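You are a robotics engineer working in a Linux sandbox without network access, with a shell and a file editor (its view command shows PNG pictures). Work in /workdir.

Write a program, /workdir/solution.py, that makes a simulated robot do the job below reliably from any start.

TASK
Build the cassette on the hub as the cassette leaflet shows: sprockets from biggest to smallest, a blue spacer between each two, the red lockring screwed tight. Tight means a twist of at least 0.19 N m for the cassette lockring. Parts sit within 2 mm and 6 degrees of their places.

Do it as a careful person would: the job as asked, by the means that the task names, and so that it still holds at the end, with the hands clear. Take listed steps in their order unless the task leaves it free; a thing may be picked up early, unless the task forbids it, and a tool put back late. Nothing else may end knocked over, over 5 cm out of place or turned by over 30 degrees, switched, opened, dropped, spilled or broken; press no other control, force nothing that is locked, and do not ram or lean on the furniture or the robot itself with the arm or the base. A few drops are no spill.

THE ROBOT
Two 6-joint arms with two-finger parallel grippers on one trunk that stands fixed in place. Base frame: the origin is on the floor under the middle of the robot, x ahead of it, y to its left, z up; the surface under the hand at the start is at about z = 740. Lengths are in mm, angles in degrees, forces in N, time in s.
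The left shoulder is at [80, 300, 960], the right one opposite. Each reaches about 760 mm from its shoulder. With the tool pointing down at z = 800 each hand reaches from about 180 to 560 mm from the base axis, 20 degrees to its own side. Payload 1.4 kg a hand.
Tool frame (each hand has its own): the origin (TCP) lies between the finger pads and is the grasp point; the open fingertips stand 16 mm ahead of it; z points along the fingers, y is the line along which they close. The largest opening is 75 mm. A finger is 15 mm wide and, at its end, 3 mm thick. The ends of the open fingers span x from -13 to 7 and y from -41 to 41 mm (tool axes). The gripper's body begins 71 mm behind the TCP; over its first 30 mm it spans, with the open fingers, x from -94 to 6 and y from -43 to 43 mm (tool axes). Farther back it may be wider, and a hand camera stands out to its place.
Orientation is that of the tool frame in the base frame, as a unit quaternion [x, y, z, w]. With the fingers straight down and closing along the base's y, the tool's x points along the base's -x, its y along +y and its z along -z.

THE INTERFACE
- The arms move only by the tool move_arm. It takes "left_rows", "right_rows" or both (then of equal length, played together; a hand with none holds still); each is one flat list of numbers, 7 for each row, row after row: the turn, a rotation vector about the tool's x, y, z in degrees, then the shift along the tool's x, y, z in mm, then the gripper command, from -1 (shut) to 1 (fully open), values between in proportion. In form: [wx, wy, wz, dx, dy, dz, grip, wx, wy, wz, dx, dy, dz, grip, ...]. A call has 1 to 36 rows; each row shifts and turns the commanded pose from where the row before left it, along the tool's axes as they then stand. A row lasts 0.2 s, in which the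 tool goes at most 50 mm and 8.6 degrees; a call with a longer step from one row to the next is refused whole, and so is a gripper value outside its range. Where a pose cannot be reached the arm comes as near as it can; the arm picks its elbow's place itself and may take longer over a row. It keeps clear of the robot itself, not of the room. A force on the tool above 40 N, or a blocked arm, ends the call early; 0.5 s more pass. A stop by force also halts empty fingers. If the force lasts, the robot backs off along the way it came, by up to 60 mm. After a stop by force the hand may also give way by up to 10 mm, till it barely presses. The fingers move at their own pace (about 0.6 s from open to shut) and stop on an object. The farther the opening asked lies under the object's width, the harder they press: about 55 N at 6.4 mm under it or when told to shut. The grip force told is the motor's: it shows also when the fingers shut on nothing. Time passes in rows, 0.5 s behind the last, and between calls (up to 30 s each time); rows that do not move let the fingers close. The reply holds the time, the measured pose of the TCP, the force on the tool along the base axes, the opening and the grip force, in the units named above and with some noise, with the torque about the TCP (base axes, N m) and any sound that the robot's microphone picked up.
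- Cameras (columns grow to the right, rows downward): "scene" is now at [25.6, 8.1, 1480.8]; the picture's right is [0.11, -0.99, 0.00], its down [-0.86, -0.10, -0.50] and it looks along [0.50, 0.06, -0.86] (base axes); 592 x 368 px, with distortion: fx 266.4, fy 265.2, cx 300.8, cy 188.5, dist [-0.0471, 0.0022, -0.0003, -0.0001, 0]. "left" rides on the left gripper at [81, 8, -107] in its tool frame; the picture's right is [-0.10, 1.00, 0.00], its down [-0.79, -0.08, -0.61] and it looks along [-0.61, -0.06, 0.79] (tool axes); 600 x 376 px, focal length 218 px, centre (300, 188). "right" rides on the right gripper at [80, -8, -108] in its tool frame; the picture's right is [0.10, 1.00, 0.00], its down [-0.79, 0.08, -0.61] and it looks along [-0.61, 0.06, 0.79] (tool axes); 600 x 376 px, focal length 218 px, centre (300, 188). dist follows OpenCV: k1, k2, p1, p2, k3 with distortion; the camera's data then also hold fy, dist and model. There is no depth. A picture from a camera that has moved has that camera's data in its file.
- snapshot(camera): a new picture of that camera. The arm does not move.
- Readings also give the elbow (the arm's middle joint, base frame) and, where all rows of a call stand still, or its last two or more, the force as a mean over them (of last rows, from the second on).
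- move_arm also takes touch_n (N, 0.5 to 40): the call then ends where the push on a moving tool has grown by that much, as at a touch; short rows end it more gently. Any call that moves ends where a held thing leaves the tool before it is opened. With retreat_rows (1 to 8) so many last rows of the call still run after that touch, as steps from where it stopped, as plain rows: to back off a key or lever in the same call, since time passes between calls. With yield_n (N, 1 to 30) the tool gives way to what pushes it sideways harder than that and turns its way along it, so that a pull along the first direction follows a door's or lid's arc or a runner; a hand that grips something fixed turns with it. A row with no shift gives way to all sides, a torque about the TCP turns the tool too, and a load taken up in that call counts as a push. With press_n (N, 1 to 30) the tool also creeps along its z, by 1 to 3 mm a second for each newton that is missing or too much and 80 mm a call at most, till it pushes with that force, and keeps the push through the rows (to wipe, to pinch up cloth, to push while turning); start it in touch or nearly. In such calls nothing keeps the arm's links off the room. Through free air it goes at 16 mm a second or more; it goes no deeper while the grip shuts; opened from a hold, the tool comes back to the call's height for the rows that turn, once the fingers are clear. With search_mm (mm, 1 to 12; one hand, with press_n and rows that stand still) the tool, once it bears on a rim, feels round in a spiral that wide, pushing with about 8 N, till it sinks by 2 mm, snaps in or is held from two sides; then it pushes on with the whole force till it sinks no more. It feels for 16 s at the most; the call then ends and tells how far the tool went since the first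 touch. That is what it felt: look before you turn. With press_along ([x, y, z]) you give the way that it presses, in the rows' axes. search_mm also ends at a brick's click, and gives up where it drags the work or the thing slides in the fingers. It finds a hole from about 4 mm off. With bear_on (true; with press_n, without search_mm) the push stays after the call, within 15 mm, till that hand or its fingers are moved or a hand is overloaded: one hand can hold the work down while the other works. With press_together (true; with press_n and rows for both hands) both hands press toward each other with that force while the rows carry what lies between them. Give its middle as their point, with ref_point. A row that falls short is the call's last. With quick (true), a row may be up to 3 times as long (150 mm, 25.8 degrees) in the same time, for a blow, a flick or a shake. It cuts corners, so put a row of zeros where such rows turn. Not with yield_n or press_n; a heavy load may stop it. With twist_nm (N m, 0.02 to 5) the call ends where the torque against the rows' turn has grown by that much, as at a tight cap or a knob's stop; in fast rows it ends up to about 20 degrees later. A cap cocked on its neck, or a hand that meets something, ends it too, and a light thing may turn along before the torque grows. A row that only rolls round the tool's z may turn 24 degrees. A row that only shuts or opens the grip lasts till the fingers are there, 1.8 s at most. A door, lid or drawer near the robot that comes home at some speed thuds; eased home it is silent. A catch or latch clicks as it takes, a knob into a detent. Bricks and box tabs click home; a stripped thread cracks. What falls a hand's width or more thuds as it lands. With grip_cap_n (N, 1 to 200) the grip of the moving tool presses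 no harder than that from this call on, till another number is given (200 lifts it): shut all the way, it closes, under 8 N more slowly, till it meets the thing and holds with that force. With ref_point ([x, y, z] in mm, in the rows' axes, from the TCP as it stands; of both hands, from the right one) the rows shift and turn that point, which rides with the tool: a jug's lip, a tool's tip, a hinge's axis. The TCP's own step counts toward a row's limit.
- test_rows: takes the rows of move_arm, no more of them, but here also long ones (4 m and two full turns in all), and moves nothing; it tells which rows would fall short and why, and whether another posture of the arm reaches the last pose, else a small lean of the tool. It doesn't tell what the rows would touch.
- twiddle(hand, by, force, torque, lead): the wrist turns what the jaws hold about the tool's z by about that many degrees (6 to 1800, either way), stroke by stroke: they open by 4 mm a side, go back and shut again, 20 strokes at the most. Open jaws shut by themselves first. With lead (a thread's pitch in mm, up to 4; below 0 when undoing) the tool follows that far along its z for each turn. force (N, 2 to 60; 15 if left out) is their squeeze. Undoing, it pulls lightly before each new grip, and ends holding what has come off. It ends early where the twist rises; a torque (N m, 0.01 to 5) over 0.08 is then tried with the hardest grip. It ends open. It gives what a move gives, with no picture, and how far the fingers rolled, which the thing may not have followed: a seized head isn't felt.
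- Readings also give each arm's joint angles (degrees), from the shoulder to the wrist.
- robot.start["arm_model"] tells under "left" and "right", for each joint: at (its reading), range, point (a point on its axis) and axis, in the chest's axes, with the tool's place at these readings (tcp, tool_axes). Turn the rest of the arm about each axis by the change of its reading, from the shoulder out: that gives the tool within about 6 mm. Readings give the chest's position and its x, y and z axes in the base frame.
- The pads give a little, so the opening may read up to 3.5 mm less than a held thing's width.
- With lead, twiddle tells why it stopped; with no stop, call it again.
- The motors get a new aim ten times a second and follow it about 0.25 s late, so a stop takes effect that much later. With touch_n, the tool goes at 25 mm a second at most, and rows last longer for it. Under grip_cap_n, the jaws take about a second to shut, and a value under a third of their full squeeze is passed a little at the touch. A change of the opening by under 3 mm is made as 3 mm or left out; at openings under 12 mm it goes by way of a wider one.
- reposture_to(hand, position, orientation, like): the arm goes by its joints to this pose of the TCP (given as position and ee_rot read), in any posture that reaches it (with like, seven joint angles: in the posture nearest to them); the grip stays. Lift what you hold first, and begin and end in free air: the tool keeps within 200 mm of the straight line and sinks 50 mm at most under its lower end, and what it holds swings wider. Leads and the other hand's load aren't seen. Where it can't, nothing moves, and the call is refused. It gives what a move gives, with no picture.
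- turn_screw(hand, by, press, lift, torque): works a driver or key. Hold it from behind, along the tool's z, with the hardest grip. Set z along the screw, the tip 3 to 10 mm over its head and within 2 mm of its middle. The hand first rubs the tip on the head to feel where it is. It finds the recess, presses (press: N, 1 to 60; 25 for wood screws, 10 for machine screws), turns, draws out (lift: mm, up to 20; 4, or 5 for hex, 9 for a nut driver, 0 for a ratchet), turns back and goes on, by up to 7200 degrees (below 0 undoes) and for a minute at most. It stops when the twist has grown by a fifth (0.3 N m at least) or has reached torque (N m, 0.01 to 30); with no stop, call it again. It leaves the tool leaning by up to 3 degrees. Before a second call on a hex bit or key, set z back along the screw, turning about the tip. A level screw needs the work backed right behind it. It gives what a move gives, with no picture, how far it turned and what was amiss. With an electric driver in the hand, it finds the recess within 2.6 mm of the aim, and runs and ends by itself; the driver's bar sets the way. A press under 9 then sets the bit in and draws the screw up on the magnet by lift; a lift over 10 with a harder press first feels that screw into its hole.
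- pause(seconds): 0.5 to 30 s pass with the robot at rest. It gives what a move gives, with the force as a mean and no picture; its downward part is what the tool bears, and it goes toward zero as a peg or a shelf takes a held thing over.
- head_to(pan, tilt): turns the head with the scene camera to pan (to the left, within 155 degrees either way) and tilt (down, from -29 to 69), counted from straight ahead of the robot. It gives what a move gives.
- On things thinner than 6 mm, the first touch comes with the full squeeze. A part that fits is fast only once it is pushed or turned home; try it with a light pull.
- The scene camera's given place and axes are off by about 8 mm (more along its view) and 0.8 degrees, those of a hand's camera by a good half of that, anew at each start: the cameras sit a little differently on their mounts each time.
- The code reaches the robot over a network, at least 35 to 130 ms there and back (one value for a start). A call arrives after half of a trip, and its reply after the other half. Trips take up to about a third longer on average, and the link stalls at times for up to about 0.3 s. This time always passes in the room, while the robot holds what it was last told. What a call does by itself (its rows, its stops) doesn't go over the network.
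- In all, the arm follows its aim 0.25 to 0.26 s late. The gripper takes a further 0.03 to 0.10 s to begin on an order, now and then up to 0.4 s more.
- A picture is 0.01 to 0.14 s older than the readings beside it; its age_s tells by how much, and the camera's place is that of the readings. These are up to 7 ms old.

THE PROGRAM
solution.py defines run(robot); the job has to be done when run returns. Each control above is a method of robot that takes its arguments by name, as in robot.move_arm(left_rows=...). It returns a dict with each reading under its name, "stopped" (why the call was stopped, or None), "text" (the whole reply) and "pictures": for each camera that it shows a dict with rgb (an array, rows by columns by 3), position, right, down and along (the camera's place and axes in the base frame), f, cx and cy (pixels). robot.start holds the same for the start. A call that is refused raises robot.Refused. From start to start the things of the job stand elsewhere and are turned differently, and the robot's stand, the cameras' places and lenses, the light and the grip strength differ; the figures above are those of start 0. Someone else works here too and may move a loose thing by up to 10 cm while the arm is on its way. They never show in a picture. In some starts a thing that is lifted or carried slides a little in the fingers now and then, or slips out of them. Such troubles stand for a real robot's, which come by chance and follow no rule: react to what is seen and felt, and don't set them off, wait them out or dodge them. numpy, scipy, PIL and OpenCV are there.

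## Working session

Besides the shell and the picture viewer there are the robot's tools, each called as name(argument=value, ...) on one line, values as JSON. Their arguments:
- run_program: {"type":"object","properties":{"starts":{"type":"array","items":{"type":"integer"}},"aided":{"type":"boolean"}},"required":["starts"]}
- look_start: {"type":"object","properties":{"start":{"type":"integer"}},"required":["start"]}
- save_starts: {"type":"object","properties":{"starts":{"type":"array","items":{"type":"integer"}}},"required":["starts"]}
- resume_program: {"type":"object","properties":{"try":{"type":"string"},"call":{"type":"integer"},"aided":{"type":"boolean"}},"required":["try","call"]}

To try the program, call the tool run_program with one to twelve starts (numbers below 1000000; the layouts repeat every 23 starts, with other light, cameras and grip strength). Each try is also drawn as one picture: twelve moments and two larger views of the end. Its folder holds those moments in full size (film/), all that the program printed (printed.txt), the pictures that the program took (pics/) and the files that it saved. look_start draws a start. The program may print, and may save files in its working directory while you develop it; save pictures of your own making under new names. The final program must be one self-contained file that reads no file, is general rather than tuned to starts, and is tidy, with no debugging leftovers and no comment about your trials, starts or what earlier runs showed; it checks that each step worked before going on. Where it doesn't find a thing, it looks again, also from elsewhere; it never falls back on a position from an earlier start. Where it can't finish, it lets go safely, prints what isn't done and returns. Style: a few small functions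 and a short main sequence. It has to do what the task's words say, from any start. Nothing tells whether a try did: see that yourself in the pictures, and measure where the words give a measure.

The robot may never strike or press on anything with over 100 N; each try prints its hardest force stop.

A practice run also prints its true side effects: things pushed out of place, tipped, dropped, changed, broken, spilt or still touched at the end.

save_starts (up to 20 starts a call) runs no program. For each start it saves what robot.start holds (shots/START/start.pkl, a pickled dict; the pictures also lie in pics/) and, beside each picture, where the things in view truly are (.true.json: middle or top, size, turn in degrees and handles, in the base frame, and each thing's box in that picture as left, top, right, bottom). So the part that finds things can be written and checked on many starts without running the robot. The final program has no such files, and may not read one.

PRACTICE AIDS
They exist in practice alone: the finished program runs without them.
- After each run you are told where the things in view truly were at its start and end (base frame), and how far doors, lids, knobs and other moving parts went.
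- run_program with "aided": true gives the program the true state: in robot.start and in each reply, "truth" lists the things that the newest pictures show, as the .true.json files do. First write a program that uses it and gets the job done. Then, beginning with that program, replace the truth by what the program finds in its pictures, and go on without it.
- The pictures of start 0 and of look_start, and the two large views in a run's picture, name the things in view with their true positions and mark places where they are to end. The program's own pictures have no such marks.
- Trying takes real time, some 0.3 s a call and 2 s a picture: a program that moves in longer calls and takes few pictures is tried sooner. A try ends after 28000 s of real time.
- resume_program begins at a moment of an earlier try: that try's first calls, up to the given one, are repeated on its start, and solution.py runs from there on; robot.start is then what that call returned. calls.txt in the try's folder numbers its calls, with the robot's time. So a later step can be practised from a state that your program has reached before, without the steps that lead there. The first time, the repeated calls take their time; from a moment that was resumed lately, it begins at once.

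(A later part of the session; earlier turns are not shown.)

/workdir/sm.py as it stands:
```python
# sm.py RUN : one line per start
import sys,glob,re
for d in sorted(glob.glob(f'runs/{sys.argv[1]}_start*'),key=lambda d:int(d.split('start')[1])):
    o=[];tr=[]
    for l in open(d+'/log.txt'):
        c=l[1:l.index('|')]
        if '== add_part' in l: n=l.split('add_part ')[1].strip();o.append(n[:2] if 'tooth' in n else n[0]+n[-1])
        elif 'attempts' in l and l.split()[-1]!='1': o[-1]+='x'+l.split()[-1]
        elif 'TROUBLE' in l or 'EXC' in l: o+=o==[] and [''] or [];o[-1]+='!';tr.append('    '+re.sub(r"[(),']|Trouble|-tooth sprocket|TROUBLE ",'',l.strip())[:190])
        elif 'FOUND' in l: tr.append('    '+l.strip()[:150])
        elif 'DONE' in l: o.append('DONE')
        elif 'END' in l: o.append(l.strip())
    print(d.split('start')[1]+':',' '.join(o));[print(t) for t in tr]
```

run_program(starts=[11,12,14,15,16,69,70,71,72,75,78,82])

```text
start 11: the program ran to its end; ended at 1211 s after 741 calls; force stops 0; side effects: none; picture: runs/032_start11/film.png
truly, at the start (base frame, mm): twenty-eight tooth sprocket middle [592.0, 181.0, 811.0], turned -90.0 degrees; cassette spacer middle [518.0, -64.0, 763.0], turned -90.0 degrees; twenty-five tooth sprocket middle [590.0, 429.0, 805.0], turned -90.0 degrees; cassette spacer middle [518.0, -139.0, 763.0], turned -90.0 degrees; twenty-three tooth sprocket middle [595.0, -278.0, 801.0], turned -90.0 degrees; cassette spacer middle [519.0, -214.0, 763.0], turned -90.0 degrees; twenty-one tooth sprocket middle [593.0, -37.0, 797.0], turned -90.0 degrees; cassette spacer middle [519.0, -289.0, 763.0], turned -90.0 degrees; nineteen tooth sprocket middle [591.0, 307.0, 793.0], turned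 -90.0 degrees; cassette spacer middle [443.0, -64.0, 763.0], turned -90.0 degrees; seventeen tooth sprocket middle [594.0, -155.0, 789.0], turned -90.0 degrees; cassette spacer middle [443.0, -139.0, 763.0], turned -90.0 degrees; fifteen tooth sprocket middle [477.0, 355.0, 763.0], turned 15.0 degrees; cassette spacer middle [444.0, -214.0, 763.0], turned -90.0 degrees; fourteen tooth sprocket middle [476.0, 447.0, 763.0], turned 8.0 degrees; cassette spacer middle [444.0, -289.0, 763.0], turned -90.0 degrees
truly, at the end (base frame, mm): twenty-eight tooth sprocket middle [466.0, 66.0, 850.0], turned -91.0 degrees; twenty-five tooth sprocket middle [467.0, 66.0, 855.0], turned -10.0 degrees; twenty-three tooth sprocket middle [467.0, 66.0, 859.0], turned -10.0 degrees; twenty-one tooth sprocket middle [467.0, 66.0, 864.0], turned 109.0 degrees; nineteen tooth sprocket middle [467.0, 66.0, 868.0], turned -10.0 degrees; seventeen tooth sprocket middle [467.0, 66.0, 873.0], turned -10.0 degrees; fifteen tooth sprocket middle [466.0, 66.0, 877.0], turned -10.0 degrees; fourteen tooth sprocket middle [467.0, 66.0, 881.0], turned -50.0 degrees; thirteen tooth sprocket middle [466.0, 66.0, 886.0], turned -9.0 degrees; cassette lockring middle [467.0, 66.0, 893.0], turned -81.0 degrees; hub in its jig middle [467.0, 66.0, 826.0], turned -90.0 degrees; cassette board middle [517.0, 67.0, 755.0], turned -90.0 degrees
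The cassette is built and its lockring is tight.

start 12: the program ran to its end; ended at 1404 s after 809 calls; force stops 1, the hardest at 40 N; side effects: none; picture: runs/032_start12/film.png
truly, at the start (base frame, mm): twenty-eight tooth sprocket middle [584.0, 121.0, 811.0], turned -92.0 degrees; cassette spacer middle [500.0, -121.0, 763.0], turned -92.0 degrees; twenty-five tooth sprocket middle [591.0, 369.0, 805.0], turned -92.0 degrees; cassette spacer middle [498.0, -196.0, 763.0], turned -92.0 degrees; twenty-three tooth sprocket middle [570.0, -338.0, 801.0], turned -92.0 degrees; cassette spacer middle [496.0, -271.0, 763.0], turned -92.0 degrees; twenty-one tooth sprocket middle [577.0, -97.0, 797.0], turned -92.0 degrees; cassette spacer middle [494.0, -346.0, 763.0], turned -92.0 degrees; nineteen tooth sprocket middle [587.0, 247.0, 793.0], turned -92.0 degrees; cassette spacer middle [425.0, -119.0, 763.0], turned -92.0 degrees; seventeen tooth sprocket middle [574.0, -215.0, 789.0], turned -92.0 degrees; cassette spacer middle [423.0, -194.0, 763.0], turned -92.0 degrees; fifteen tooth sprocket middle [475.0, 298.0, 763.0], turned 13.0 degrees; cassette spacer middle [421.0, -269.0, 763.0], turned -92.0 degrees; fourteen tooth sprocket middle [478.0, 390.0, 763.0], turned 6.0 degrees; cassette spacer middle [419.0, -344.0, 763.0], turned -92.0 degrees
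truly, at the end (base frame, mm): twenty-eight tooth sprocket middle [454.0, 11.0, 850.0], turned -92.0 degrees; twenty-five tooth sprocket middle [454.0, 10.0, 855.0], turned -93.0 degrees; twenty-three tooth sprocket middle [454.0, 11.0, 859.0], turned 108.0 degrees; twenty-one tooth sprocket middle [454.0, 11.0, 864.0], turned 107.0 degrees; nineteen tooth sprocket middle [454.0, 11.0, 868.0], turned -13.0 degrees; seventeen tooth sprocket middle [454.0, 10.0, 873.0], turned 107.0 degrees; fifteen tooth sprocket middle [455.0, 10.0, 877.0], turned -12.0 degrees; fourteen tooth sprocket middle [454.0, 10.0, 881.0], turned -53.0 degrees; thirteen tooth sprocket middle [455.0, 10.0, 886.0], turned -13.0 degrees; cassette lockring middle [454.0, 10.0, 893.0], turned -40.0 degrees
21-tooth sprocket: the right arm's move ended early (stopped in row 8 (right hand): the force on the tool passed its limit at 40 N (the readings are from after the stop); the commanded pose is now the measured one)
The cassette is built and its lockring is tight.

start 14: the program ran to its end; ended at 434 s after 256 calls; force stops 0; side effects: none; picture: runs/032_start14/film.png
truly, at the start (base frame, mm): twenty-eight tooth sprocket middle [570.0, 111.0, 811.0], turned -95.0 degrees; cassette spacer middle [474.0, -126.0, 763.0], turned -95.0 degrees; twenty-five tooth sprocket middle [590.0, 358.0, 805.0], turned -95.0 degrees; cassette spacer middle [467.0, -201.0, 763.0], turned -95.0 degrees; twenty-three tooth sprocket middle [531.0, -346.0, 801.0], turned -95.0 degrees; cassette spacer middle [461.0, -276.0, 763.0], turned -95.0 degrees; twenty-one tooth sprocket middle [551.0, -106.0, 797.0], turned -95.0 degrees; cassette spacer middle [455.0, -350.0, 763.0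], turned -95.0 degrees; nineteen tooth sprocket middle [580.0, 237.0, 793.0], turned -95.0 degrees; cassette spacer middle [399.0, -120.0, 763.0], turned -95.0 degrees; seventeen tooth sprocket middle [542.0, -224.0, 789.0], turned -95.0 degrees; cassette spacer middle [393.0, -195.0, 763.0], turned -95.0 degrees; fifteen tooth sprocket middle [471.0, 294.0, 763.0], turned 10.0 degrees; cassette spacer middle [386.0, -269.0, 763.0], turned -95.0 degrees; fourteen tooth sprocket middle [478.0, 386.0, 763.0], turned 3.0 degrees; cassette spacer middle [380.0, -344.0, 763.0], turned -95.0 degrees
truly, at the end (base frame, mm): twenty-eight tooth sprocket middle [434.0, 8.0, 850.0], turned -96.0 degrees; cassette spacer middle [474.0, -126.0, 763.0], turned -95.0 degrees; twenty-five tooth sprocket middle [435.0, 8.0, 855.0], turned -95.0 degrees; cassette spacer middle [467.0, -201.0, 763.0], turned -95.0 degrees; twenty-three tooth sprocket middle [435.0, 8.0, 859.0], turned -15.0 degrees; cassette spacer middle [461.0, -276.0, 763.0], turned -95.0 degrees; twenty-one tooth sprocket middle [553.0, -106.0, 797.0], turned -110.0 degrees; cassette spacer middle [455.0, -350.0, 763.0], turned -95.0 degrees; nineteen tooth sprocket middle [580.0, 237.0, 793.0], turned -95.0 degrees; seventeen tooth sprocket middle [542.0, -224.0, 789.0], turned -95.0 degrees; cassette spacer middle [435.0, 7.0, 857.0], turned -65.0 degrees; fifteen tooth sprocket middle [471.0, 294.0, 763.0], turned 10.0 degrees; cassette spacer middle [435.0, 7.0, 861.0], turned -65.0 degrees; fourteen tooth sprocket middle [478.0, 386.0, 763.0], turned 3.0 degrees; cassette spacer middle [380.0, -344.0, 763.0], turned -95.0 degrees; thirteen tooth sprocket middle [463.0, 204.0, 763.0], turned -4.0 degrees
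21-tooth sprocket: the right arm's move ended early (out of reach)
21-tooth sprocket: the right arm's move ended early (out of reach)
21-tooth sprocket: the right arm's move ended early (out of reach)
21-tooth sprocket: the right arm's move ended early (out of reach)
21-tooth sprocket: the right arm's move ended early (out of reach)
21-tooth sprocket: the right arm's move ended early (out of reach)
21-tooth sprocket: the right arm's move ended early (out of reach)
21-tooth sprocket: it could not be fitted
Not done: 21-tooth sprocket, spacer 4, 19-tooth sprocket, spacer 5, 17-tooth sprocket, spacer 6, 15-tooth sprocket, spacer 7, 14-tooth sprocket, spacer 8, 13-tooth sprocket, lockring
21-tooth sprocket: the right arm's move ended early (out of reach)

start 15: the program ran to its end; ended at 1127 s after 753 calls; force stops 0; side effects: none; picture: runs/032_start15/film.png
truly, at the start (base frame, mm): twenty-eight tooth sprocket middle [571.0, 168.0, 811.0], turned -86.0 degrees; cassette spacer middle [511.0, -80.0, 763.0], turned -86.0 degrees; twenty-five tooth sprocket middle [556.0, 416.0, 805.0], turned -86.0 degrees; cassette spacer middle [515.0, -155.0, 763.0], turned -86.0 degrees; twenty-three tooth sprocket middle [600.0, -290.0, 801.0], turned -86.0 degrees; cassette spacer middle [520.0, -230.0, 763.0], turned -86.0 degrees; twenty-one tooth sprocket middle [585.0, -49.0, 797.0], turned -86.0 degrees; cassette spacer middle [525.0, -305.0, 763.0], turned -86.0 degrees; nineteen tooth sprocket middle [563.0, 294.0, 793.0], turned -86.0 degrees; cassette spacer middle [436.0, -85.0, 763.0], turned -86.0 degrees; seventeen tooth sprocket middle [592.0, -167.0, 789.0], turned -86.0 degrees; cassette spacer middle [441.0, -160.0, 763.0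], turned -86.0 degrees; fifteen tooth sprocket middle [447.0, 335.0, 763.0], turned 19.0 degrees; cassette spacer middle [445.0, -235.0, 763.0], turned -86.0 degrees; fourteen tooth sprocket middle [441.0, 427.0, 763.0], turned 12.0 degrees; cassette spacer middle [450.0, -310.0, 763.0], turned -86.0 degrees
truly, at the end (base frame, mm): twenty-eight tooth sprocket middle [453.0, 46.0, 850.0], turned -87.0 degrees; twenty-five tooth sprocket middle [453.0, 47.0, 855.0], turned -86.0 degrees; twenty-three tooth sprocket middle [452.0, 47.0, 859.0], turned 114.0 degrees; twenty-one tooth sprocket middle [453.0, 47.0, 864.0], turned 112.0 degrees; nineteen tooth sprocket middle [453.0, 47.0, 868.0], turned -7.0 degrees; seventeen tooth sprocket middle [453.0, 47.0, 873.0], turned -7.0 degrees; fifteen tooth sprocket middle [453.0, 47.0, 877.0], turned -8.0 degrees; fourteen tooth sprocket middle [453.0, 46.0, 881.0], turned -48.0 degrees; thirteen tooth sprocket middle [453.0, 47.0, 886.0], turned -8.0 degrees; cassette lockring middle [453.0, 47.0, 893.0], turned -96.0 degrees; hub in its jig middle [453.0, 47.0, 826.0], turned -87.0 degrees
The cassette is built and its lockring is tight.

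start 16: the program ran to its end; ended at 1296 s after 818 calls; force stops 0; side effects: none; picture: runs/032_start16/film.png
truly, at the start (base frame, mm): twenty-eight tooth sprocket middle [579.0, 206.0, 811.0], turned -88.0 degrees; cassette spacer middle [513.0, -42.0, 763.0], turned -88.0 degrees; twenty-five tooth sprocket middle [569.0, 453.0, 805.0], turned -88.0 degrees; cassette spacer middle [516.0, -117.0, 763.0], turned -88.0 degrees; twenty-three tooth sprocket middle [598.0, -253.0, 801.0], turned -88.0 degrees; cassette spacer middle [519.0, -192.0, 763.0], turned -88.0 degrees; twenty-one tooth sprocket middle [588.0, -12.0, 797.0], turned -88.0 degrees; cassette spacer middle [522.0, -267.0, 763.0], turned -88.0 degrees; nineteen tooth sprocket middle [574.0, 332.0, 793.0], turned -88.0 degrees; cassette spacer middle [438.0, -45.0, 763.0], turned -88.0 degrees; seventeen tooth sprocket middle [593.0, -130.0, 789.0], turned -88.0 degrees; cassette spacer middle [441.0, -120.0, 763.0], turned -88.0 degrees; fifteen tooth sprocket middle [458.0, 375.0, 763.0], turned 17.0 degrees; cassette spacer middle [444.0, -195.0, 763.0], turned -88.0 degrees; fourteen tooth sprocket middle [454.0, 467.0, 763.0], turned 10.0 degrees; cassette spacer middle [447.0, -270.0, 763.0], turned -88.0 degrees
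truly, at the end (base frame, mm): twenty-eight tooth sprocket middle [458.0, 86.0, 850.0], turned -49.0 degrees; twenty-five tooth sprocket middle [458.0, 86.0, 855.0], turned -89.0 degrees; twenty-three tooth sprocket middle [458.0, 87.0, 859.0], turned 112.0 degrees; twenty-one tooth sprocket middle [457.0, 86.0, 864.0], turned 110.0 degrees; nineteen tooth sprocket middle [458.0, 86.0, 868.0], turned -89.0 degrees; seventeen tooth sprocket middle [458.0, 86.0, 873.0], turned 111.0 degrees; fifteen tooth sprocket middle [458.0, 86.0, 877.0], turned -9.0 degrees; fourteen tooth sprocket middle [458.0, 86.0, 881.0], turned -49.0 degrees; thirteen tooth sprocket middle [458.0, 86.0, 886.0], turned -8.0 degrees; cassette lockring middle [457.0, 86.0, 893.0], turned -118.0 degrees; hub in its jig middle [457.0, 86.0, 826.0], turned -88.0 degrees; cassette board middle [507.0, 89.0, 755.0], turned -88.0 degrees
28-tooth sprocket: the left arm's move ended early (stopped in row 26 (left hand): the held thing left the tool; the commanded pose is now the measured one)
28-tooth sprocket: it is not where it should be
The cassette is built and its lockring is tight.

start 69: the program ran to its end; ended at 1523 s after 932 calls; force stops 0; side effects: none; picture: runs/032_start69/film.png
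truly, at the start (base frame, mm): twenty-eight tooth sprocket middle [548.0, 152.0, 811.0], turned -85.0 degrees; cassette spacer middle [494.0, -98.0, 763.0], turned -85.0 degrees; twenty-five tooth sprocket middle [527.0, 400.0, 805.0], turned -85.0 degrees; cassette spacer middle [500.0, -173.0, 763.0], turned -85.0 degrees; twenty-three tooth sprocket middle [588.0, -305.0, 801.0], turned -85.0 degrees; cassette spacer middle [506.0, -247.0, 763.0], turned -85.0 degrees; twenty-one tooth sprocket middle [567.0, -65.0, 797.0], turned -85.0 degrees; cassette spacer middle [513.0, -322.0, 763.0], turned -85.0 degrees; nineteen tooth sprocket middle [537.0, 278.0, 793.0], turned -85.0 degrees; cassette spacer middle [419.0, -104.0, 763.0], turned -85.0 degrees; seventeen tooth sprocket middle [577.0, -182.0, 789.0], turned -85.0 degrees; cassette spacer middle [425.0, -179.0, 763.0], turned -85.0 degrees; fifteen tooth sprocket middle [420.0, 316.0, 763.0], turned 20.0 degrees; cassette spacer middle [432.0, -254.0, 763.0], turned -85.0 degrees; fourteen tooth sprocket middle [412.0, 408.0, 763.0], turned 13.0 degrees; cassette spacer middle [438.0, -328.0, 763.0], turned -85.0 degrees
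truly, at the end (base frame, mm): twenty-eight tooth sprocket middle [432.0, 27.0, 850.0], turned -86.0 degrees; twenty-five tooth sprocket middle [432.0, 28.0, 855.0], turned 114.0 degrees; twenty-three tooth sprocket middle [432.0, 28.0, 859.0], turned 114.0 degrees; twenty-one tooth sprocket middle [432.0, 28.0, 864.0], turned 113.0 degrees; nineteen tooth sprocket middle [432.0, 28.0, 868.0], turned -6.0 degrees; seventeen tooth sprocket middle [432.0, 28.0, 873.0], turned 34.0 degrees; fifteen tooth sprocket middle [432.0, 28.0, 877.0], turned -6.0 degrees; fourteen tooth sprocket middle [433.0, 28.0, 881.0], turned -46.0 degrees; thirteen tooth sprocket middle [432.0, 28.0, 886.0], turned 35.0 degrees; cassette lockring middle [432.0, 28.0, 893.0], turned -96.0 degrees
25-tooth sprocket: the left arm's move ended early (stopped in row 29 (left hand): the held thing left the tool; the commanded pose is now the measured one)
25-tooth sprocket: the fingers missed its rim
13-tooth sprocket: it has not gone onto the hub
lockring: the hub is not to be seen
The cassette is built and its lockring is tight.

start 70: the program ran to its end; ended at 1186 s after 775 calls; force stops 0; side effects: none; picture: runs/032_start70/film.png
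truly, at the start (base frame, mm): twenty-eight tooth sprocket middle [559.0, 131.0, 811.0], turned -87.0 degrees; cassette spacer middle [494.0, -116.0, 763.0], turned -87.0 degrees; twenty-five tooth sprocket middle [548.0, 379.0, 805.0], turned -87.0 degrees; cassette spacer middle [497.0, -191.0, 763.0], turned -87.0 degrees; twenty-three tooth sprocket middle [579.0, -327.0, 801.0], turned -87.0 degrees; cassette spacer middle [500.0, -266.0, 763.0], turned -87.0 degrees; twenty-one tooth sprocket middle [568.0, -86.0, 797.0], turned -87.0 degrees; cassette spacer middle [504.0, -341.0, 763.0], turned -87.0 degrees; nineteen tooth sprocket middle [553.0, 257.0, 793.0], turned -87.0 degrees; cassette spacer middle [419.0, -120.0, 763.0], turned -87.0 degrees; seventeen tooth sprocket middle [574.0, -204.0, 789.0], turned -87.0 degrees; cassette spacer middle [422.0, -195.0, 763.0], turned -87.0 degrees; fifteen tooth sprocket middle [437.0, 300.0, 763.0], turned 18.0 degrees; cassette spacer middle [425.0, -270.0, 763.0], turned -87.0 degrees; fourteen tooth sprocket middle [433.0, 392.0, 763.0], turned 11.0 degrees; cassette spacer middle [429.0, -344.0, 763.0], turned -87.0 degrees
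truly, at the end (base frame, mm): twenty-eight tooth sprocket middle [438.0, 11.0, 850.0], turned -88.0 degrees; twenty-five tooth sprocket middle [438.0, 12.0, 855.0], turned -89.0 degrees; twenty-three tooth sprocket middle [438.0, 12.0, 859.0], turned 111.0 degrees; twenty-one tooth sprocket middle [438.0, 12.0, 864.0], turned 111.0 degrees; nineteen tooth sprocket middle [438.0, 12.0, 868.0], turned -9.0 degrees; seventeen tooth sprocket middle [438.0, 12.0, 873.0], turned 112.0 degrees; fifteen tooth sprocket middle [438.0, 12.0, 877.0], turned -9.0 degrees; fourteen tooth sprocket middle [438.0, 12.0, 881.0], turned -48.0 degrees; thirteen tooth sprocket middle [438.0, 12.0, 886.0], turned -8.0 degrees; cassette lockring middle [438.0, 12.0, 893.0], turned -98.0 degrees; hub in its jig middle [438.0, 12.0, 826.0], turned -88.0 degrees
The cassette is built and its lockring is tight.

start 71: the program ran to its end; ended at 1416 s after 893 calls; force stops 0; side effects: none; picture: runs/032_start71/film.png
truly, at the start (base frame, mm): twenty-eight tooth sprocket middle [588.0, 34.0, 811.0], turned -97.0 degrees; cassette spacer middle [483.0, -200.0, 763.0], turned -97.0 degrees; twenty-five tooth sprocket middle [618.0, 280.0, 805.0], turned -97.0 degrees; cassette spacer middle [474.0, -275.0, 763.0], turned -97.0 degrees; twenty-three tooth sprocket middle [533.0, -422.0, 801.0], turned -97.0 degrees; cassette spacer middle [465.0, -349.0, 763.0], turned -97.0 degrees; twenty-one tooth sprocket middle [562.0, -183.0, 797.0], turned -97.0 degrees; cassette spacer middle [456.0, -423.0, 763.0], turned -97.0 degrees; nineteen tooth sprocket middle [604.0, 159.0, 793.0], turned -97.0 degrees; cassette spacer middle [409.0, -191.0, 763.0],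 turned -97.0 degrees; seventeen tooth sprocket middle [548.0, -300.0, 789.0], turned -97.0 degrees; cassette spacer middle [400.0, -266.0, 763.0], turned -97.0 degrees; fifteen tooth sprocket middle [496.0, 220.0, 763.0], turned 8.0 degrees; cassette spacer middle [391.0, -340.0, 763.0], turned -97.0 degrees; fourteen tooth sprocket middle [507.0, 311.0, 763.0], turned 1.0 degrees; cassette spacer middle [382.0, -414.0, 763.0], turned -97.0 degrees
truly, at the end (base frame, mm): twenty-eight tooth sprocket middle [449.0, -64.0, 850.0], turned -96.0 degrees; twenty-five tooth sprocket middle [449.0, -64.0, 855.0], turned -96.0 degrees; twenty-three tooth sprocket middle [449.0, -64.0, 859.0], turned 103.0 degrees; twenty-one tooth sprocket middle [449.0, -64.0, 864.0], turned 102.0 degrees; cassette spacer middle [450.0, -65.0, 884.0], turned -47.0 degrees; nineteen tooth sprocket middle [450.0, -64.0, 868.0], turned 23.0 degrees; seventeen tooth sprocket middle [449.0, -64.0, 873.0], turned 141.0 degrees; fifteen tooth sprocket middle [449.0, -64.0, 877.0], turned -18.0 degrees; fourteen tooth sprocket middle [450.0, -64.0, 881.0], turned -57.0 degrees; thirteen tooth sprocket middle [450.0, -64.0, 886.0], turned -17.0 degrees; cassette lockring middle [450.0, -64.0, 893.0], turned -121.0 degrees; hub in its jig middle [450.0, -64.0, 826.0], turned -97.0 degrees
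17-tooth sprocket: the fingers missed its rim
17-tooth sprocket: the right hand has no free way
17-tooth sprocket: it is not where it should be
17-tooth sprocket: it is not where it should be
The cassette is built and its lockring is tight.

start 72: the program ran to its end; ended at 1130 s after 741 calls; force stops 0; side effects: none; picture: runs/032_start72/film.png
truly, at the start (base frame, mm): twenty-eight tooth sprocket middle [593.0, 159.0, 811.0], turned -93.0 degrees; cassette spacer middle [504.0, -81.0, 763.0], turned -93.0 degrees; twenty-five tooth sprocket middle [607.0, 407.0, 805.0], turned -93.0 degrees; cassette spacer middle [500.0, -155.0, 763.0], turned -93.0 degrees; twenty-three tooth sprocket middle [568.0, -299.0, 801.0], turned -93.0 degrees; cassette spacer middle [496.0, -230.0, 763.0], turned -93.0 degrees; twenty-one tooth sprocket middle [581.0, -58.0, 797.0], turned -93.0 degrees; cassette spacer middle [491.0, -305.0, 763.0], turned -93.0 degrees; nineteen tooth sprocket middle [600.0, 285.0, 793.0], turned -93.0 degrees; cassette spacer middle [429.0, -76.0, 763.0], turned -93.0 degrees; seventeen tooth sprocket middle [575.0, -176.0, 789.0], turned -93.0 degrees; cassette spacer middle [425.0, -151.0, 763.0], turned -93.0 degrees; fifteen tooth sprocket middle [489.0, 340.0, 763.0], turned 12.0 degrees; cassette spacer middle [421.0, -226.0, 763.0], turned -93.0 degrees; fourteen tooth sprocket middle [494.0, 431.0, 763.0], turned 5.0 degrees; cassette spacer middle [417.0, -301.0, 763.0], turned -93.0 degrees
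truly, at the end (base frame, mm): twenty-eight tooth sprocket middle [461.0, 52.0, 850.0], turned -94.0 degrees; twenty-five tooth sprocket middle [461.0, 52.0, 855.0], turned -93.0 degrees; twenty-three tooth sprocket middle [461.0, 53.0, 859.0], turned 107.0 degrees; twenty-one tooth sprocket middle [461.0, 53.0, 864.0], turned 105.0 degrees; nineteen tooth sprocket middle [461.0, 52.0, 868.0], turned -95.0 degrees; seventeen tooth sprocket middle [461.0, 52.0, 873.0], turned 106.0 degrees; fifteen tooth sprocket middle [461.0, 52.0, 877.0], turned -14.0 degrees; fourteen tooth sprocket middle [461.0, 52.0, 881.0], turned -54.0 degrees; thirteen tooth sprocket middle [461.0, 52.0, 886.0], turned -15.0 degrees; cassette lockring middle [461.0, 52.0, 893.0], turned -123.0 degrees; hub in its jig middle [461.0, 52.0, 826.0], turned -93.0 degrees
The cassette is built and its lockring is tight.

start 75: the program ran to its end; ended at 1502 s after 903 calls; force stops 0; side effects: none; picture: runs/032_start75/film.png
truly, at the start (base frame, mm): twenty-eight tooth sprocket middle [554.0, 53.0, 811.0], turned -96.0 degrees; cassette spacer middle [452.0, -182.0, 763.0], turned -96.0 degrees; twenty-five tooth sprocket middle [582.0, 299.0, 805.0], turned -96.0 degrees; cassette spacer middle [443.0, -256.0, 763.0], turned -96.0 degrees; twenty-three tooth sprocket middle [503.0, -403.0, 801.0], turned -96.0 degrees; cassette spacer middle [435.0, -331.0, 763.0], turned -96.0 degrees; twenty-one tooth sprocket middle [530.0, -164.0, 797.0], turned -96.0 degrees; cassette spacer middle [427.0, -405.0, 763.0], turned -96.0 degrees; nineteen tooth sprocket middle [568.0, 178.0, 793.0], turned -96.0 degrees; cassette spacer middle [377.0, -174.0, 763.0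], turned -96.0 degrees; seventeen tooth sprocket middle [517.0, -281.0, 789.0], turned -96.0 degrees; cassette spacer middle [369.0, -248.0, 763.0], turned -96.0 degrees; fifteen tooth sprocket middle [460.0, 238.0, 763.0], turned 9.0 degrees; cassette spacer middle [360.0, -323.0, 763.0], turned -96.0 degrees; fourteen tooth sprocket middle [471.0, 330.0, 763.0], turned 2.0 degrees; cassette spacer middle [352.0, -397.0, 763.0], turned -96.0 degrees
truly, at the end (base frame, mm): twenty-eight tooth sprocket middle [415.0, -47.0, 850.0], turned -97.0 degrees; twenty-five tooth sprocket middle [415.0, -47.0, 855.0], turned 23.0 degrees; twenty-three tooth sprocket middle [415.0, -47.0, 859.0], turned 103.0 degrees; twenty-one tooth sprocket middle [415.0, -47.0, 864.0], turned 103.0 degrees; nineteen tooth sprocket middle [415.0, -47.0, 868.0], turned -17.0 degrees; seventeen tooth sprocket middle [415.0, -47.0, 873.0], turned 23.0 degrees; fifteen tooth sprocket middle [415.0, -47.0, 877.0], turned -16.0 degrees; fourteen tooth sprocket middle [415.0, -47.0, 881.0], turned -56.0 degrees; thirteen tooth sprocket middle [415.0, -47.0, 886.0], turned -16.0 degrees; cassette lockring middle [415.0, -47.0, 893.0], turned -46.0 degrees; hub in its jig middle [415.0, -47.0, 826.0], turned -96.0 degrees
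lockring: it is tight before it is down
lockring: it is stuck
lockring: no hand reaches it
lockring: it is stuck
lockring: no hand reaches it
lockring: no hand reaches it
lockring: no hand reaches it
lockring: it could not be fitted
Not done: lockring

start 78: the program ran to its end; ended at 1283 s after 251 calls; force stops 0; side effects: none; picture: runs/032_start78/film.png
truly, at the start (base frame, mm): twenty-eight tooth sprocket middle [585.0, 165.0, 811.0], turned -87.0 degrees; cassette spacer middle [523.0, -83.0, 763.0], turned -87.0 degrees; twenty-five tooth sprocket middle [571.0, 413.0, 805.0], turned -87.0 degrees; cassette spacer middle [527.0, -158.0, 763.0], turned -87.0 degrees; twenty-three tooth sprocket middle [611.0, -293.0, 801.0], turned -87.0 degrees; cassette spacer middle [531.0, -233.0, 763.0], turned -87.0 degrees; twenty-one tooth sprocket middle [597.0, -52.0, 797.0], turned -87.0 degrees; cassette spacer middle [536.0, -308.0, 763.0], turned -87.0 degrees; nineteen tooth sprocket middle [578.0, 291.0, 793.0], turned -87.0 degrees; cassette spacer middle [448.0, -88.0, 763.0], turned -87.0 degrees; seventeen tooth sprocket middle [604.0, -170.0, 789.0], turned -87.0 degrees; cassette spacer middle [452.0, -162.0, 763.0], turned -87.0 degrees; fifteen tooth sprocket middle [462.0, 333.0, 763.0], turned 18.0 degrees; cassette spacer middle [457.0, -237.0, 763.0], turned -87.0 degrees; fourteen tooth sprocket middle [457.0, 424.0, 763.0], turned 11.0 degrees; cassette spacer middle [461.0, -312.0, 763.0], turned -87.0 degrees
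truly, at the end (base frame, mm): twenty-eight tooth sprocket middle [500.0, 49.0, 831.0], turned -112.0 degrees; cassette spacer middle [523.0, -83.0, 763.0], turned -87.0 degrees; twenty-five tooth sprocket middle [571.0, 413.0, 805.0], turned -87.0 degrees; cassette spacer middle [527.0, -158.0, 763.0], turned -87.0 degrees; twenty-three tooth sprocket middle [611.0, -293.0, 801.0], turned -87.0 degrees; cassette spacer middle [531.0, -233.0, 763.0], turned -87.0 degrees; twenty-one tooth sprocket middle [597.0, -52.0, 797.0], turned -87.0 degrees; cassette spacer middle [536.0, -308.0, 763.0], turned -87.0 degrees; nineteen tooth sprocket middle [578.0, 291.0, 793.0], turned -87.0 degrees; cassette spacer middle [448.0, -88.0, 763.0], turned -87.0 degrees; seventeen tooth sprocket middle [604.0, -170.0, 789.0], turned -87.0 degrees; cassette spacer middle [452.0, -162.0, 763.0], turned -87.0 degrees; fifteen tooth sprocket middle [462.0, 333.0, 763.0], turned 18.0 degrees; cassette spacer middle [457.0, -237.0, 763.0], turned -87.0 degrees; fourteen tooth sprocket middle [457.0, 424.0, 763.0], turned 11.0 degrees; cassette spacer middle [461.0, -312.0, 763.0], turned -87.0 degrees
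28-tooth sprocket: the right arm's move ended early (stopped in row 11 (left hand): the held thing left the tool; the commanded pose is now the measured one)
28-tooth sprocket: it is not where it should be
28-tooth sprocket: it is nowhere to be seen
28-tooth sprocket: it is nowhere to be seen
28-tooth sprocket: it is nowhere to be seen
28-tooth sprocket: it is nowhere to be seen
28-tooth sprocket: it is nowhere to be seen
28-tooth sprocket: it could not be fitted
Not done: 28-tooth sprocket, spacer 1, 25-tooth sprocket, spacer 2, 23-tooth sprocket, spacer 3, 21-tooth sprocket, spacer 4, 19-tooth sprocket, spacer 5, 17-tooth sprocket, spacer 6, 15-tooth sprocket, spacer 7, 14-tooth sprocket, spacer 8, 13-tooth sprocket, lockring

start 82: the program ran to its end; ended at 1153 s after 739 calls; force stops 0; side effects: none; picture: runs/032_start82/film.png
truly, at the start (base frame, mm): twenty-eight tooth sprocket middle [523.0, 201.0, 811.0], turned -83.0 degrees; cassette spacer middle [476.0, -51.0, 763.0], turned -83.0 degrees; twenty-five tooth sprocket middle [493.0, 447.0, 805.0], turned -83.0 degrees; cassette spacer middle [485.0, -126.0, 763.0], turned -83.0 degrees; twenty-three tooth sprocket middle [577.0, -255.0, 801.0], turned -83.0 degrees; cassette spacer middle [494.0, -200.0, 763.0], turned -83.0 degrees; twenty-one tooth sprocket middle [548.0, -16.0, 797.0], turned -83.0 degrees; cassette spacer middle [503.0, -275.0, 763.0], turned -83.0 degrees; nineteen tooth sprocket middle [508.0, 326.0, 793.0], turned -83.0 degrees; cassette spacer middle [402.0, -60.0, 763.0], turned -83.0 degrees; seventeen tooth sprocket middle [562.0, -133.0, 789.0], turned -83.0 degrees; cassette spacer middle [410.0, -135.0, 763.0], turned -83.0 degrees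; fifteen tooth sprocket middle [389.0, 360.0, 763.0], turned 22.0 degrees; cassette spacer middle [419.0, -209.0, 763.0], turned -83.0 degrees; fourteen tooth sprocket middle [378.0, 451.0, 763.0], turned 15.0 degrees; cassette spacer middle [428.0, -283.0, 763.0], turned -83.0 degrees
truly, at the end (base frame, mm): twenty-eight tooth sprocket middle [411.0, 72.0, 850.0], turned -83.0 degrees; twenty-five tooth sprocket middle [411.0, 72.0, 855.0], turned -82.0 degrees; twenty-three tooth sprocket middle [411.0, 73.0, 859.0], turned 118.0 degrees; twenty-one tooth sprocket middle [411.0, 73.0, 864.0], turned 115.0 degrees; nineteen tooth sprocket middle [411.0, 72.0, 868.0], turned -84.0 degrees; seventeen tooth sprocket middle [411.0, 72.0, 873.0], turned 36.0 degrees; fifteen tooth sprocket middle [411.0, 72.0, 877.0], turned -3.0 degrees; fourteen tooth sprocket middle [411.0, 72.0, 881.0], turned -43.0 degrees; thirteen tooth sprocket middle [411.0, 72.0, 886.0], turned -5.0 degrees; cassette lockring middle [411.0, 72.0, 893.0], turned -145.0 degrees; hub in its jig middle [411.0, 72.0, 826.0], turned -83.0 degrees; cassette leaflet middle [718.0, 346.0, 873.0], turned -80.0 degrees; cassette board middle [461.0, 78.0, 755.0], turned -83.0 degrees
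The cassette is built and its lockring is tight.
```

```bash
cd /workdir && ls && wc -l src/*.py
```

```text
arm.py
arm2.py
ba.py
base.py
bba.py
bfit.py
dev.py
dr.py
e1.py
e2.py
e3.py
e4.py
ed.py
fr.py
geo.py
gfit.py
gfit2.py
ik.py
ins.py
kin.py
kp.py
lay.py
lg.sh
li.py
mk.sh
old
ov.py
pics
pl.sh
plan.py
res.py
rp.py
rr.sh
rs.py
runs
sheet.py
shots
sm.py
solution.py
sr.py
src
start0
t.py
t10.py
t11.py
t12.py
t13.py
t14.py
t15.py
t16.py
t2.py
t3.py
t4.py
t5.py
t6.py
t7.py
t8.py
t9.py
tr.py
v
x.py
zoom.py
   96 src/a_kin.py
  192 src/b_vision.py
   75 src/c_scene.py
   49 src/d_track.py
  172 src/e_arm.py
  229 src/f_bench.py
  564 src/g_task.py
  103 src/z_dev.py
    1 src/z_modes.py
 1481 total
```

```bash
cd /workdir && python3 sm.py 032
```

```text
11: 28 s1 25 s2 23 s3 21 s4 19 s5 17 s6 15 s7 14 s8 13 lg DONE [741|1211] END real 4551 cpu 226
12: 28 s1 25 s2 23 s3 21! s4 19 s5 17 s6 15 s7 14 s8 13 lg DONE [809|1404] END real 4516 cpu 345
    [238|392] 21 [fit_part 1324 take 980 settle 556 glide 550 follow 535 send 523] "the right arms move ended early stopped in row 8 right hand: the force on the tool passed its limit at 40 N th
    [258|442] FOUND 0.44 [ -0.2 -218.2 796.5] [-57.3 -0. ]
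    [266|487] FOUND 0.45 [ -1.6 -219.2 797.8] [-57.3 0.2]
    [274|530] FOUND 0.46 [ -0.7 -218.5 796.8] [-57.3 -0.1]
    [282|574] FOUND 0.43 [ -0.6 -218.5 796.8] [-57.3 -0.3]
    [290|621] FOUND 0.49 [ 0.6 -217.5 795.6] [-57.3 -0.3]
    [296|647] FOUND 0.49 [ -1. -218.8 797.1] [-57.3 0.2]
14: 28 s1 25 s2 23 s3 21!!!!!!!!! [256|434] END real 786 cpu 86
    [248|421] 21 [fit_part 1324 take 980 settle 556 glide 550 follow 535 send 523] "the right arms move ended early out of reach"
    [249|422] 21 [regroup 1335 free_hands 1314 withdraw 1293 glide 550 follow 535 send 523] "the right arms move ended early out of reach"
    [250|423] 21 [regroup 1335 free_hands 1314 withdraw 1293 glide 550 follow 535 send 523] "the right arms move ended early out of reach"
    [251|424] 21 [regroup 1335 free_hands 1314 withdraw 1293 glide 550 follow 535 send 523] "the right arms move ended early out of reach"
    [252|425] 21 [regroup 1335 free_hands 1314 withdraw 1293 glide 550 follow 535 send 523] "the right arms move ended early out of reach"
    [253|425] 21 [regroup 1335 free_hands 1314 withdraw 1293 glide 550 follow 535 send 523] "the right arms move ended early out of reach"
    [254|426] 21 [regroup 1335 free_hands 1314 withdraw 1293 glide 550 follow 535 send 523] "the right arms move ended early out of reach"
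    [254|426] 21 [build 1451 build 1365 add_part 1360] it could not be fitted
    [255|427] 21 [free_hands 1314 withdraw 1293 glide 550 follow 535 send 523] "the right arms move ended early out of reach"
15: 28 s1 25 s2 23 s3 21 s4 19 s5 17 s6 15 s7 14 s8 13 lg DONE [753|1127] END real 3722 cpu 213
16: 28!!x4 s1 25 s2 23 s3 21 s4 19 s5 17 s6 15 s7 14 s8 13 lg DONE [818|1296] END real 4445 cpu 263
    [25|62] 28 [fit_part 1326 _carry 1461 carry 1066 travel 797 follow 535 send 523] "the left arms move ended early stopped in row 26 left hand: the held thing left the tool; the commanded pose
    [27|63] 28 [fit_part 1326 _carry 1461 carry 1067 see_part 964] it is not where it should be
    [49|125] FOUND 0.66 [-15. -58.2 766. ] [ -4.8 -12.3]
69: 28 s1 25!! s2 23 s3 21 s4 19 s5 17 s6 15 s7 14 s8 13! lg! DONE [932|1523] END real 5311 cpu 341
    [103|180] 25 [fit_part 1326 _carry 1461 carry 1066 travel 797 follow 535 send 523] "the left arms move ended early stopped in row 29 left hand: the held thing left the tool; the commanded po
    [114|198] 25 [fit_part 1328 pinch 1048] the fingers missed its rim
    [152|343] FOUND 0.74 [-161.1 96.9 759. ] [-13.3 0.3]
    [726|1207] 13 [fit_part 1329 put_on 1133] it has not gone onto the hub
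    [747|1264] FOUND 0.49 [-123.7 -117. 888.1] [ 2.5 -5.4]
    [751|1275] FOUND 0.54 [-123.8 -117.3 887.9] [ 3.3 -5.7]
    [802|1346] lockring [fit_part 1329 put_on 1121 see_hub 972] the hub is not to be seen
70: 28 s1 25 s2 23 s3 21 s4 19 s5 17 s6 15 s7 14 s8 13 lg DONE [775|1186] END real 4923 cpu 206
71: 28 s1 25 s2 23 s3 21 s4 19 s5 17!!!! s6 15 s7 14 s8 13 lg DONE [893|1416] END real 3916 cpu 271
    [405|655] 17 [fit_part 1328 pinch 1048] the fingers missed its rim
    [409|660] 17 [fit_part 1326 _carry 1461 carry 1066 travel 796] the right hand has no free way
    [433|719] FOUND 0.72 [ 13.5 -98. 753.1] [0.1 0.1]
    [453|750] 17 [fit_part 1324 take 992 see_part 964] it is not where it should be
    [475|798] FOUND 0.68 [ 9.5 -97.9 753.3] [0. 0.1]
    [494|826] 17 [fit_part 1324 take 992 see_part 964] it is not where it should be
    [516|873] FOUND 0.71 [ 4.7 -98.6 753.4] [-0. 0.1]
72: 28 s1 25 s2 23 s3 21 s4 19 s5 17 s6 15 s7 14 s8 13 lg DONE [741|1130] END real 3981 cpu 218
75: 28 s1 25 s2 23 s3 21 s4 19 s5 17 s6 15 s7 14 s8 13 lg!!!!!!!! [903|1502] END real 4717 cpu 265
    [754|1139] lockring [fit_part 1330 screw_tight 1204] it is tight before it is down
    [774|1182] FOUND 0.49 [-125.3 -114.6 891.7] [ 0.3 -1.4]
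    [780|1204] FOUND 0.64 [-125. -115.9 890.3] [ 0.5 -1.1]
    [792|1228] lockring [fit_part 1324 take 991 lift_out 1003] it is stuck
    [813|1280] FOUND 0.56 [-124.4 -110.3 886. ] [ 1.3 -0.4]
    [813|1280] lockring [fit_part 1324 take 977 reach_for_part 959] no hand reaches it
    [831|1321] FOUND 0.57 [-125.6 -115.1 891.3] [ 0.6 -1.3]
    [843|1345] lockring [fit_part 1324 take 991 lift_out 1003] it is stuck
    [864|1395] FOUND 0.54 [-124.7 -110.3 886. ] [ 1. -1.8]
    [864|1395] lockring [fit_part 1324 take 977 reach_for_part 959] no hand reaches it
    [883|1445] FOUND 0.55 [-124.7 -110.2 885.8] [ 1.2 -2. ]
    [883|1445] lockring [fit_part 1324 take 977 reach_for_part 959] no hand reaches it
    [902|1495] FOUND 0.55 [-125.1 -111.1 887.3] [ 1.7 -0.9]
    [902|1495] lockring [fit_part 1324 take 977 reach_for_part 959] no hand reaches it
    [902|1495] lockring [build 1451 build 1365 add_part 1360] it could not be fitted
78: 28!!!!!!!! [251|1283] END real 1812 cpu 694
    [28|64] 28 [fit_part 1328 pinch 1041 travel 797 follow 535 send 523] "the right arms move ended early stopped in row 11 left hand: the held thing left the tool; the commanded pose is now the
    [30|65] 28 [fit_part 1326 _carry 1461 carry 1067 see_part 964] it is not where it should be
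    [78|316] 28 [regroup 1341 locate 1285] it is nowhere to be seen
    [121|547] 28 [regroup 1341 locate 1285] it is nowhere to be seen
    [164|783] 28 [regroup 1341 locate 1285] it is nowhere to be seen
    [207|1025] 28 [regroup 1341 locate 1285] it is nowhere to be seen
    [250|1266] 28 [regroup 1341 locate 1285] it is nowhere to be seen
    [250|1266] 28 [build 1451 build 1365 add_part 1360] it could not be fitted
82: 28 s1 25 s2 23 s3 21 s4 19 s5 17 s6 15 s7 14 s8 13 lg DONE [739|1153] END real 4183 cpu 213
```

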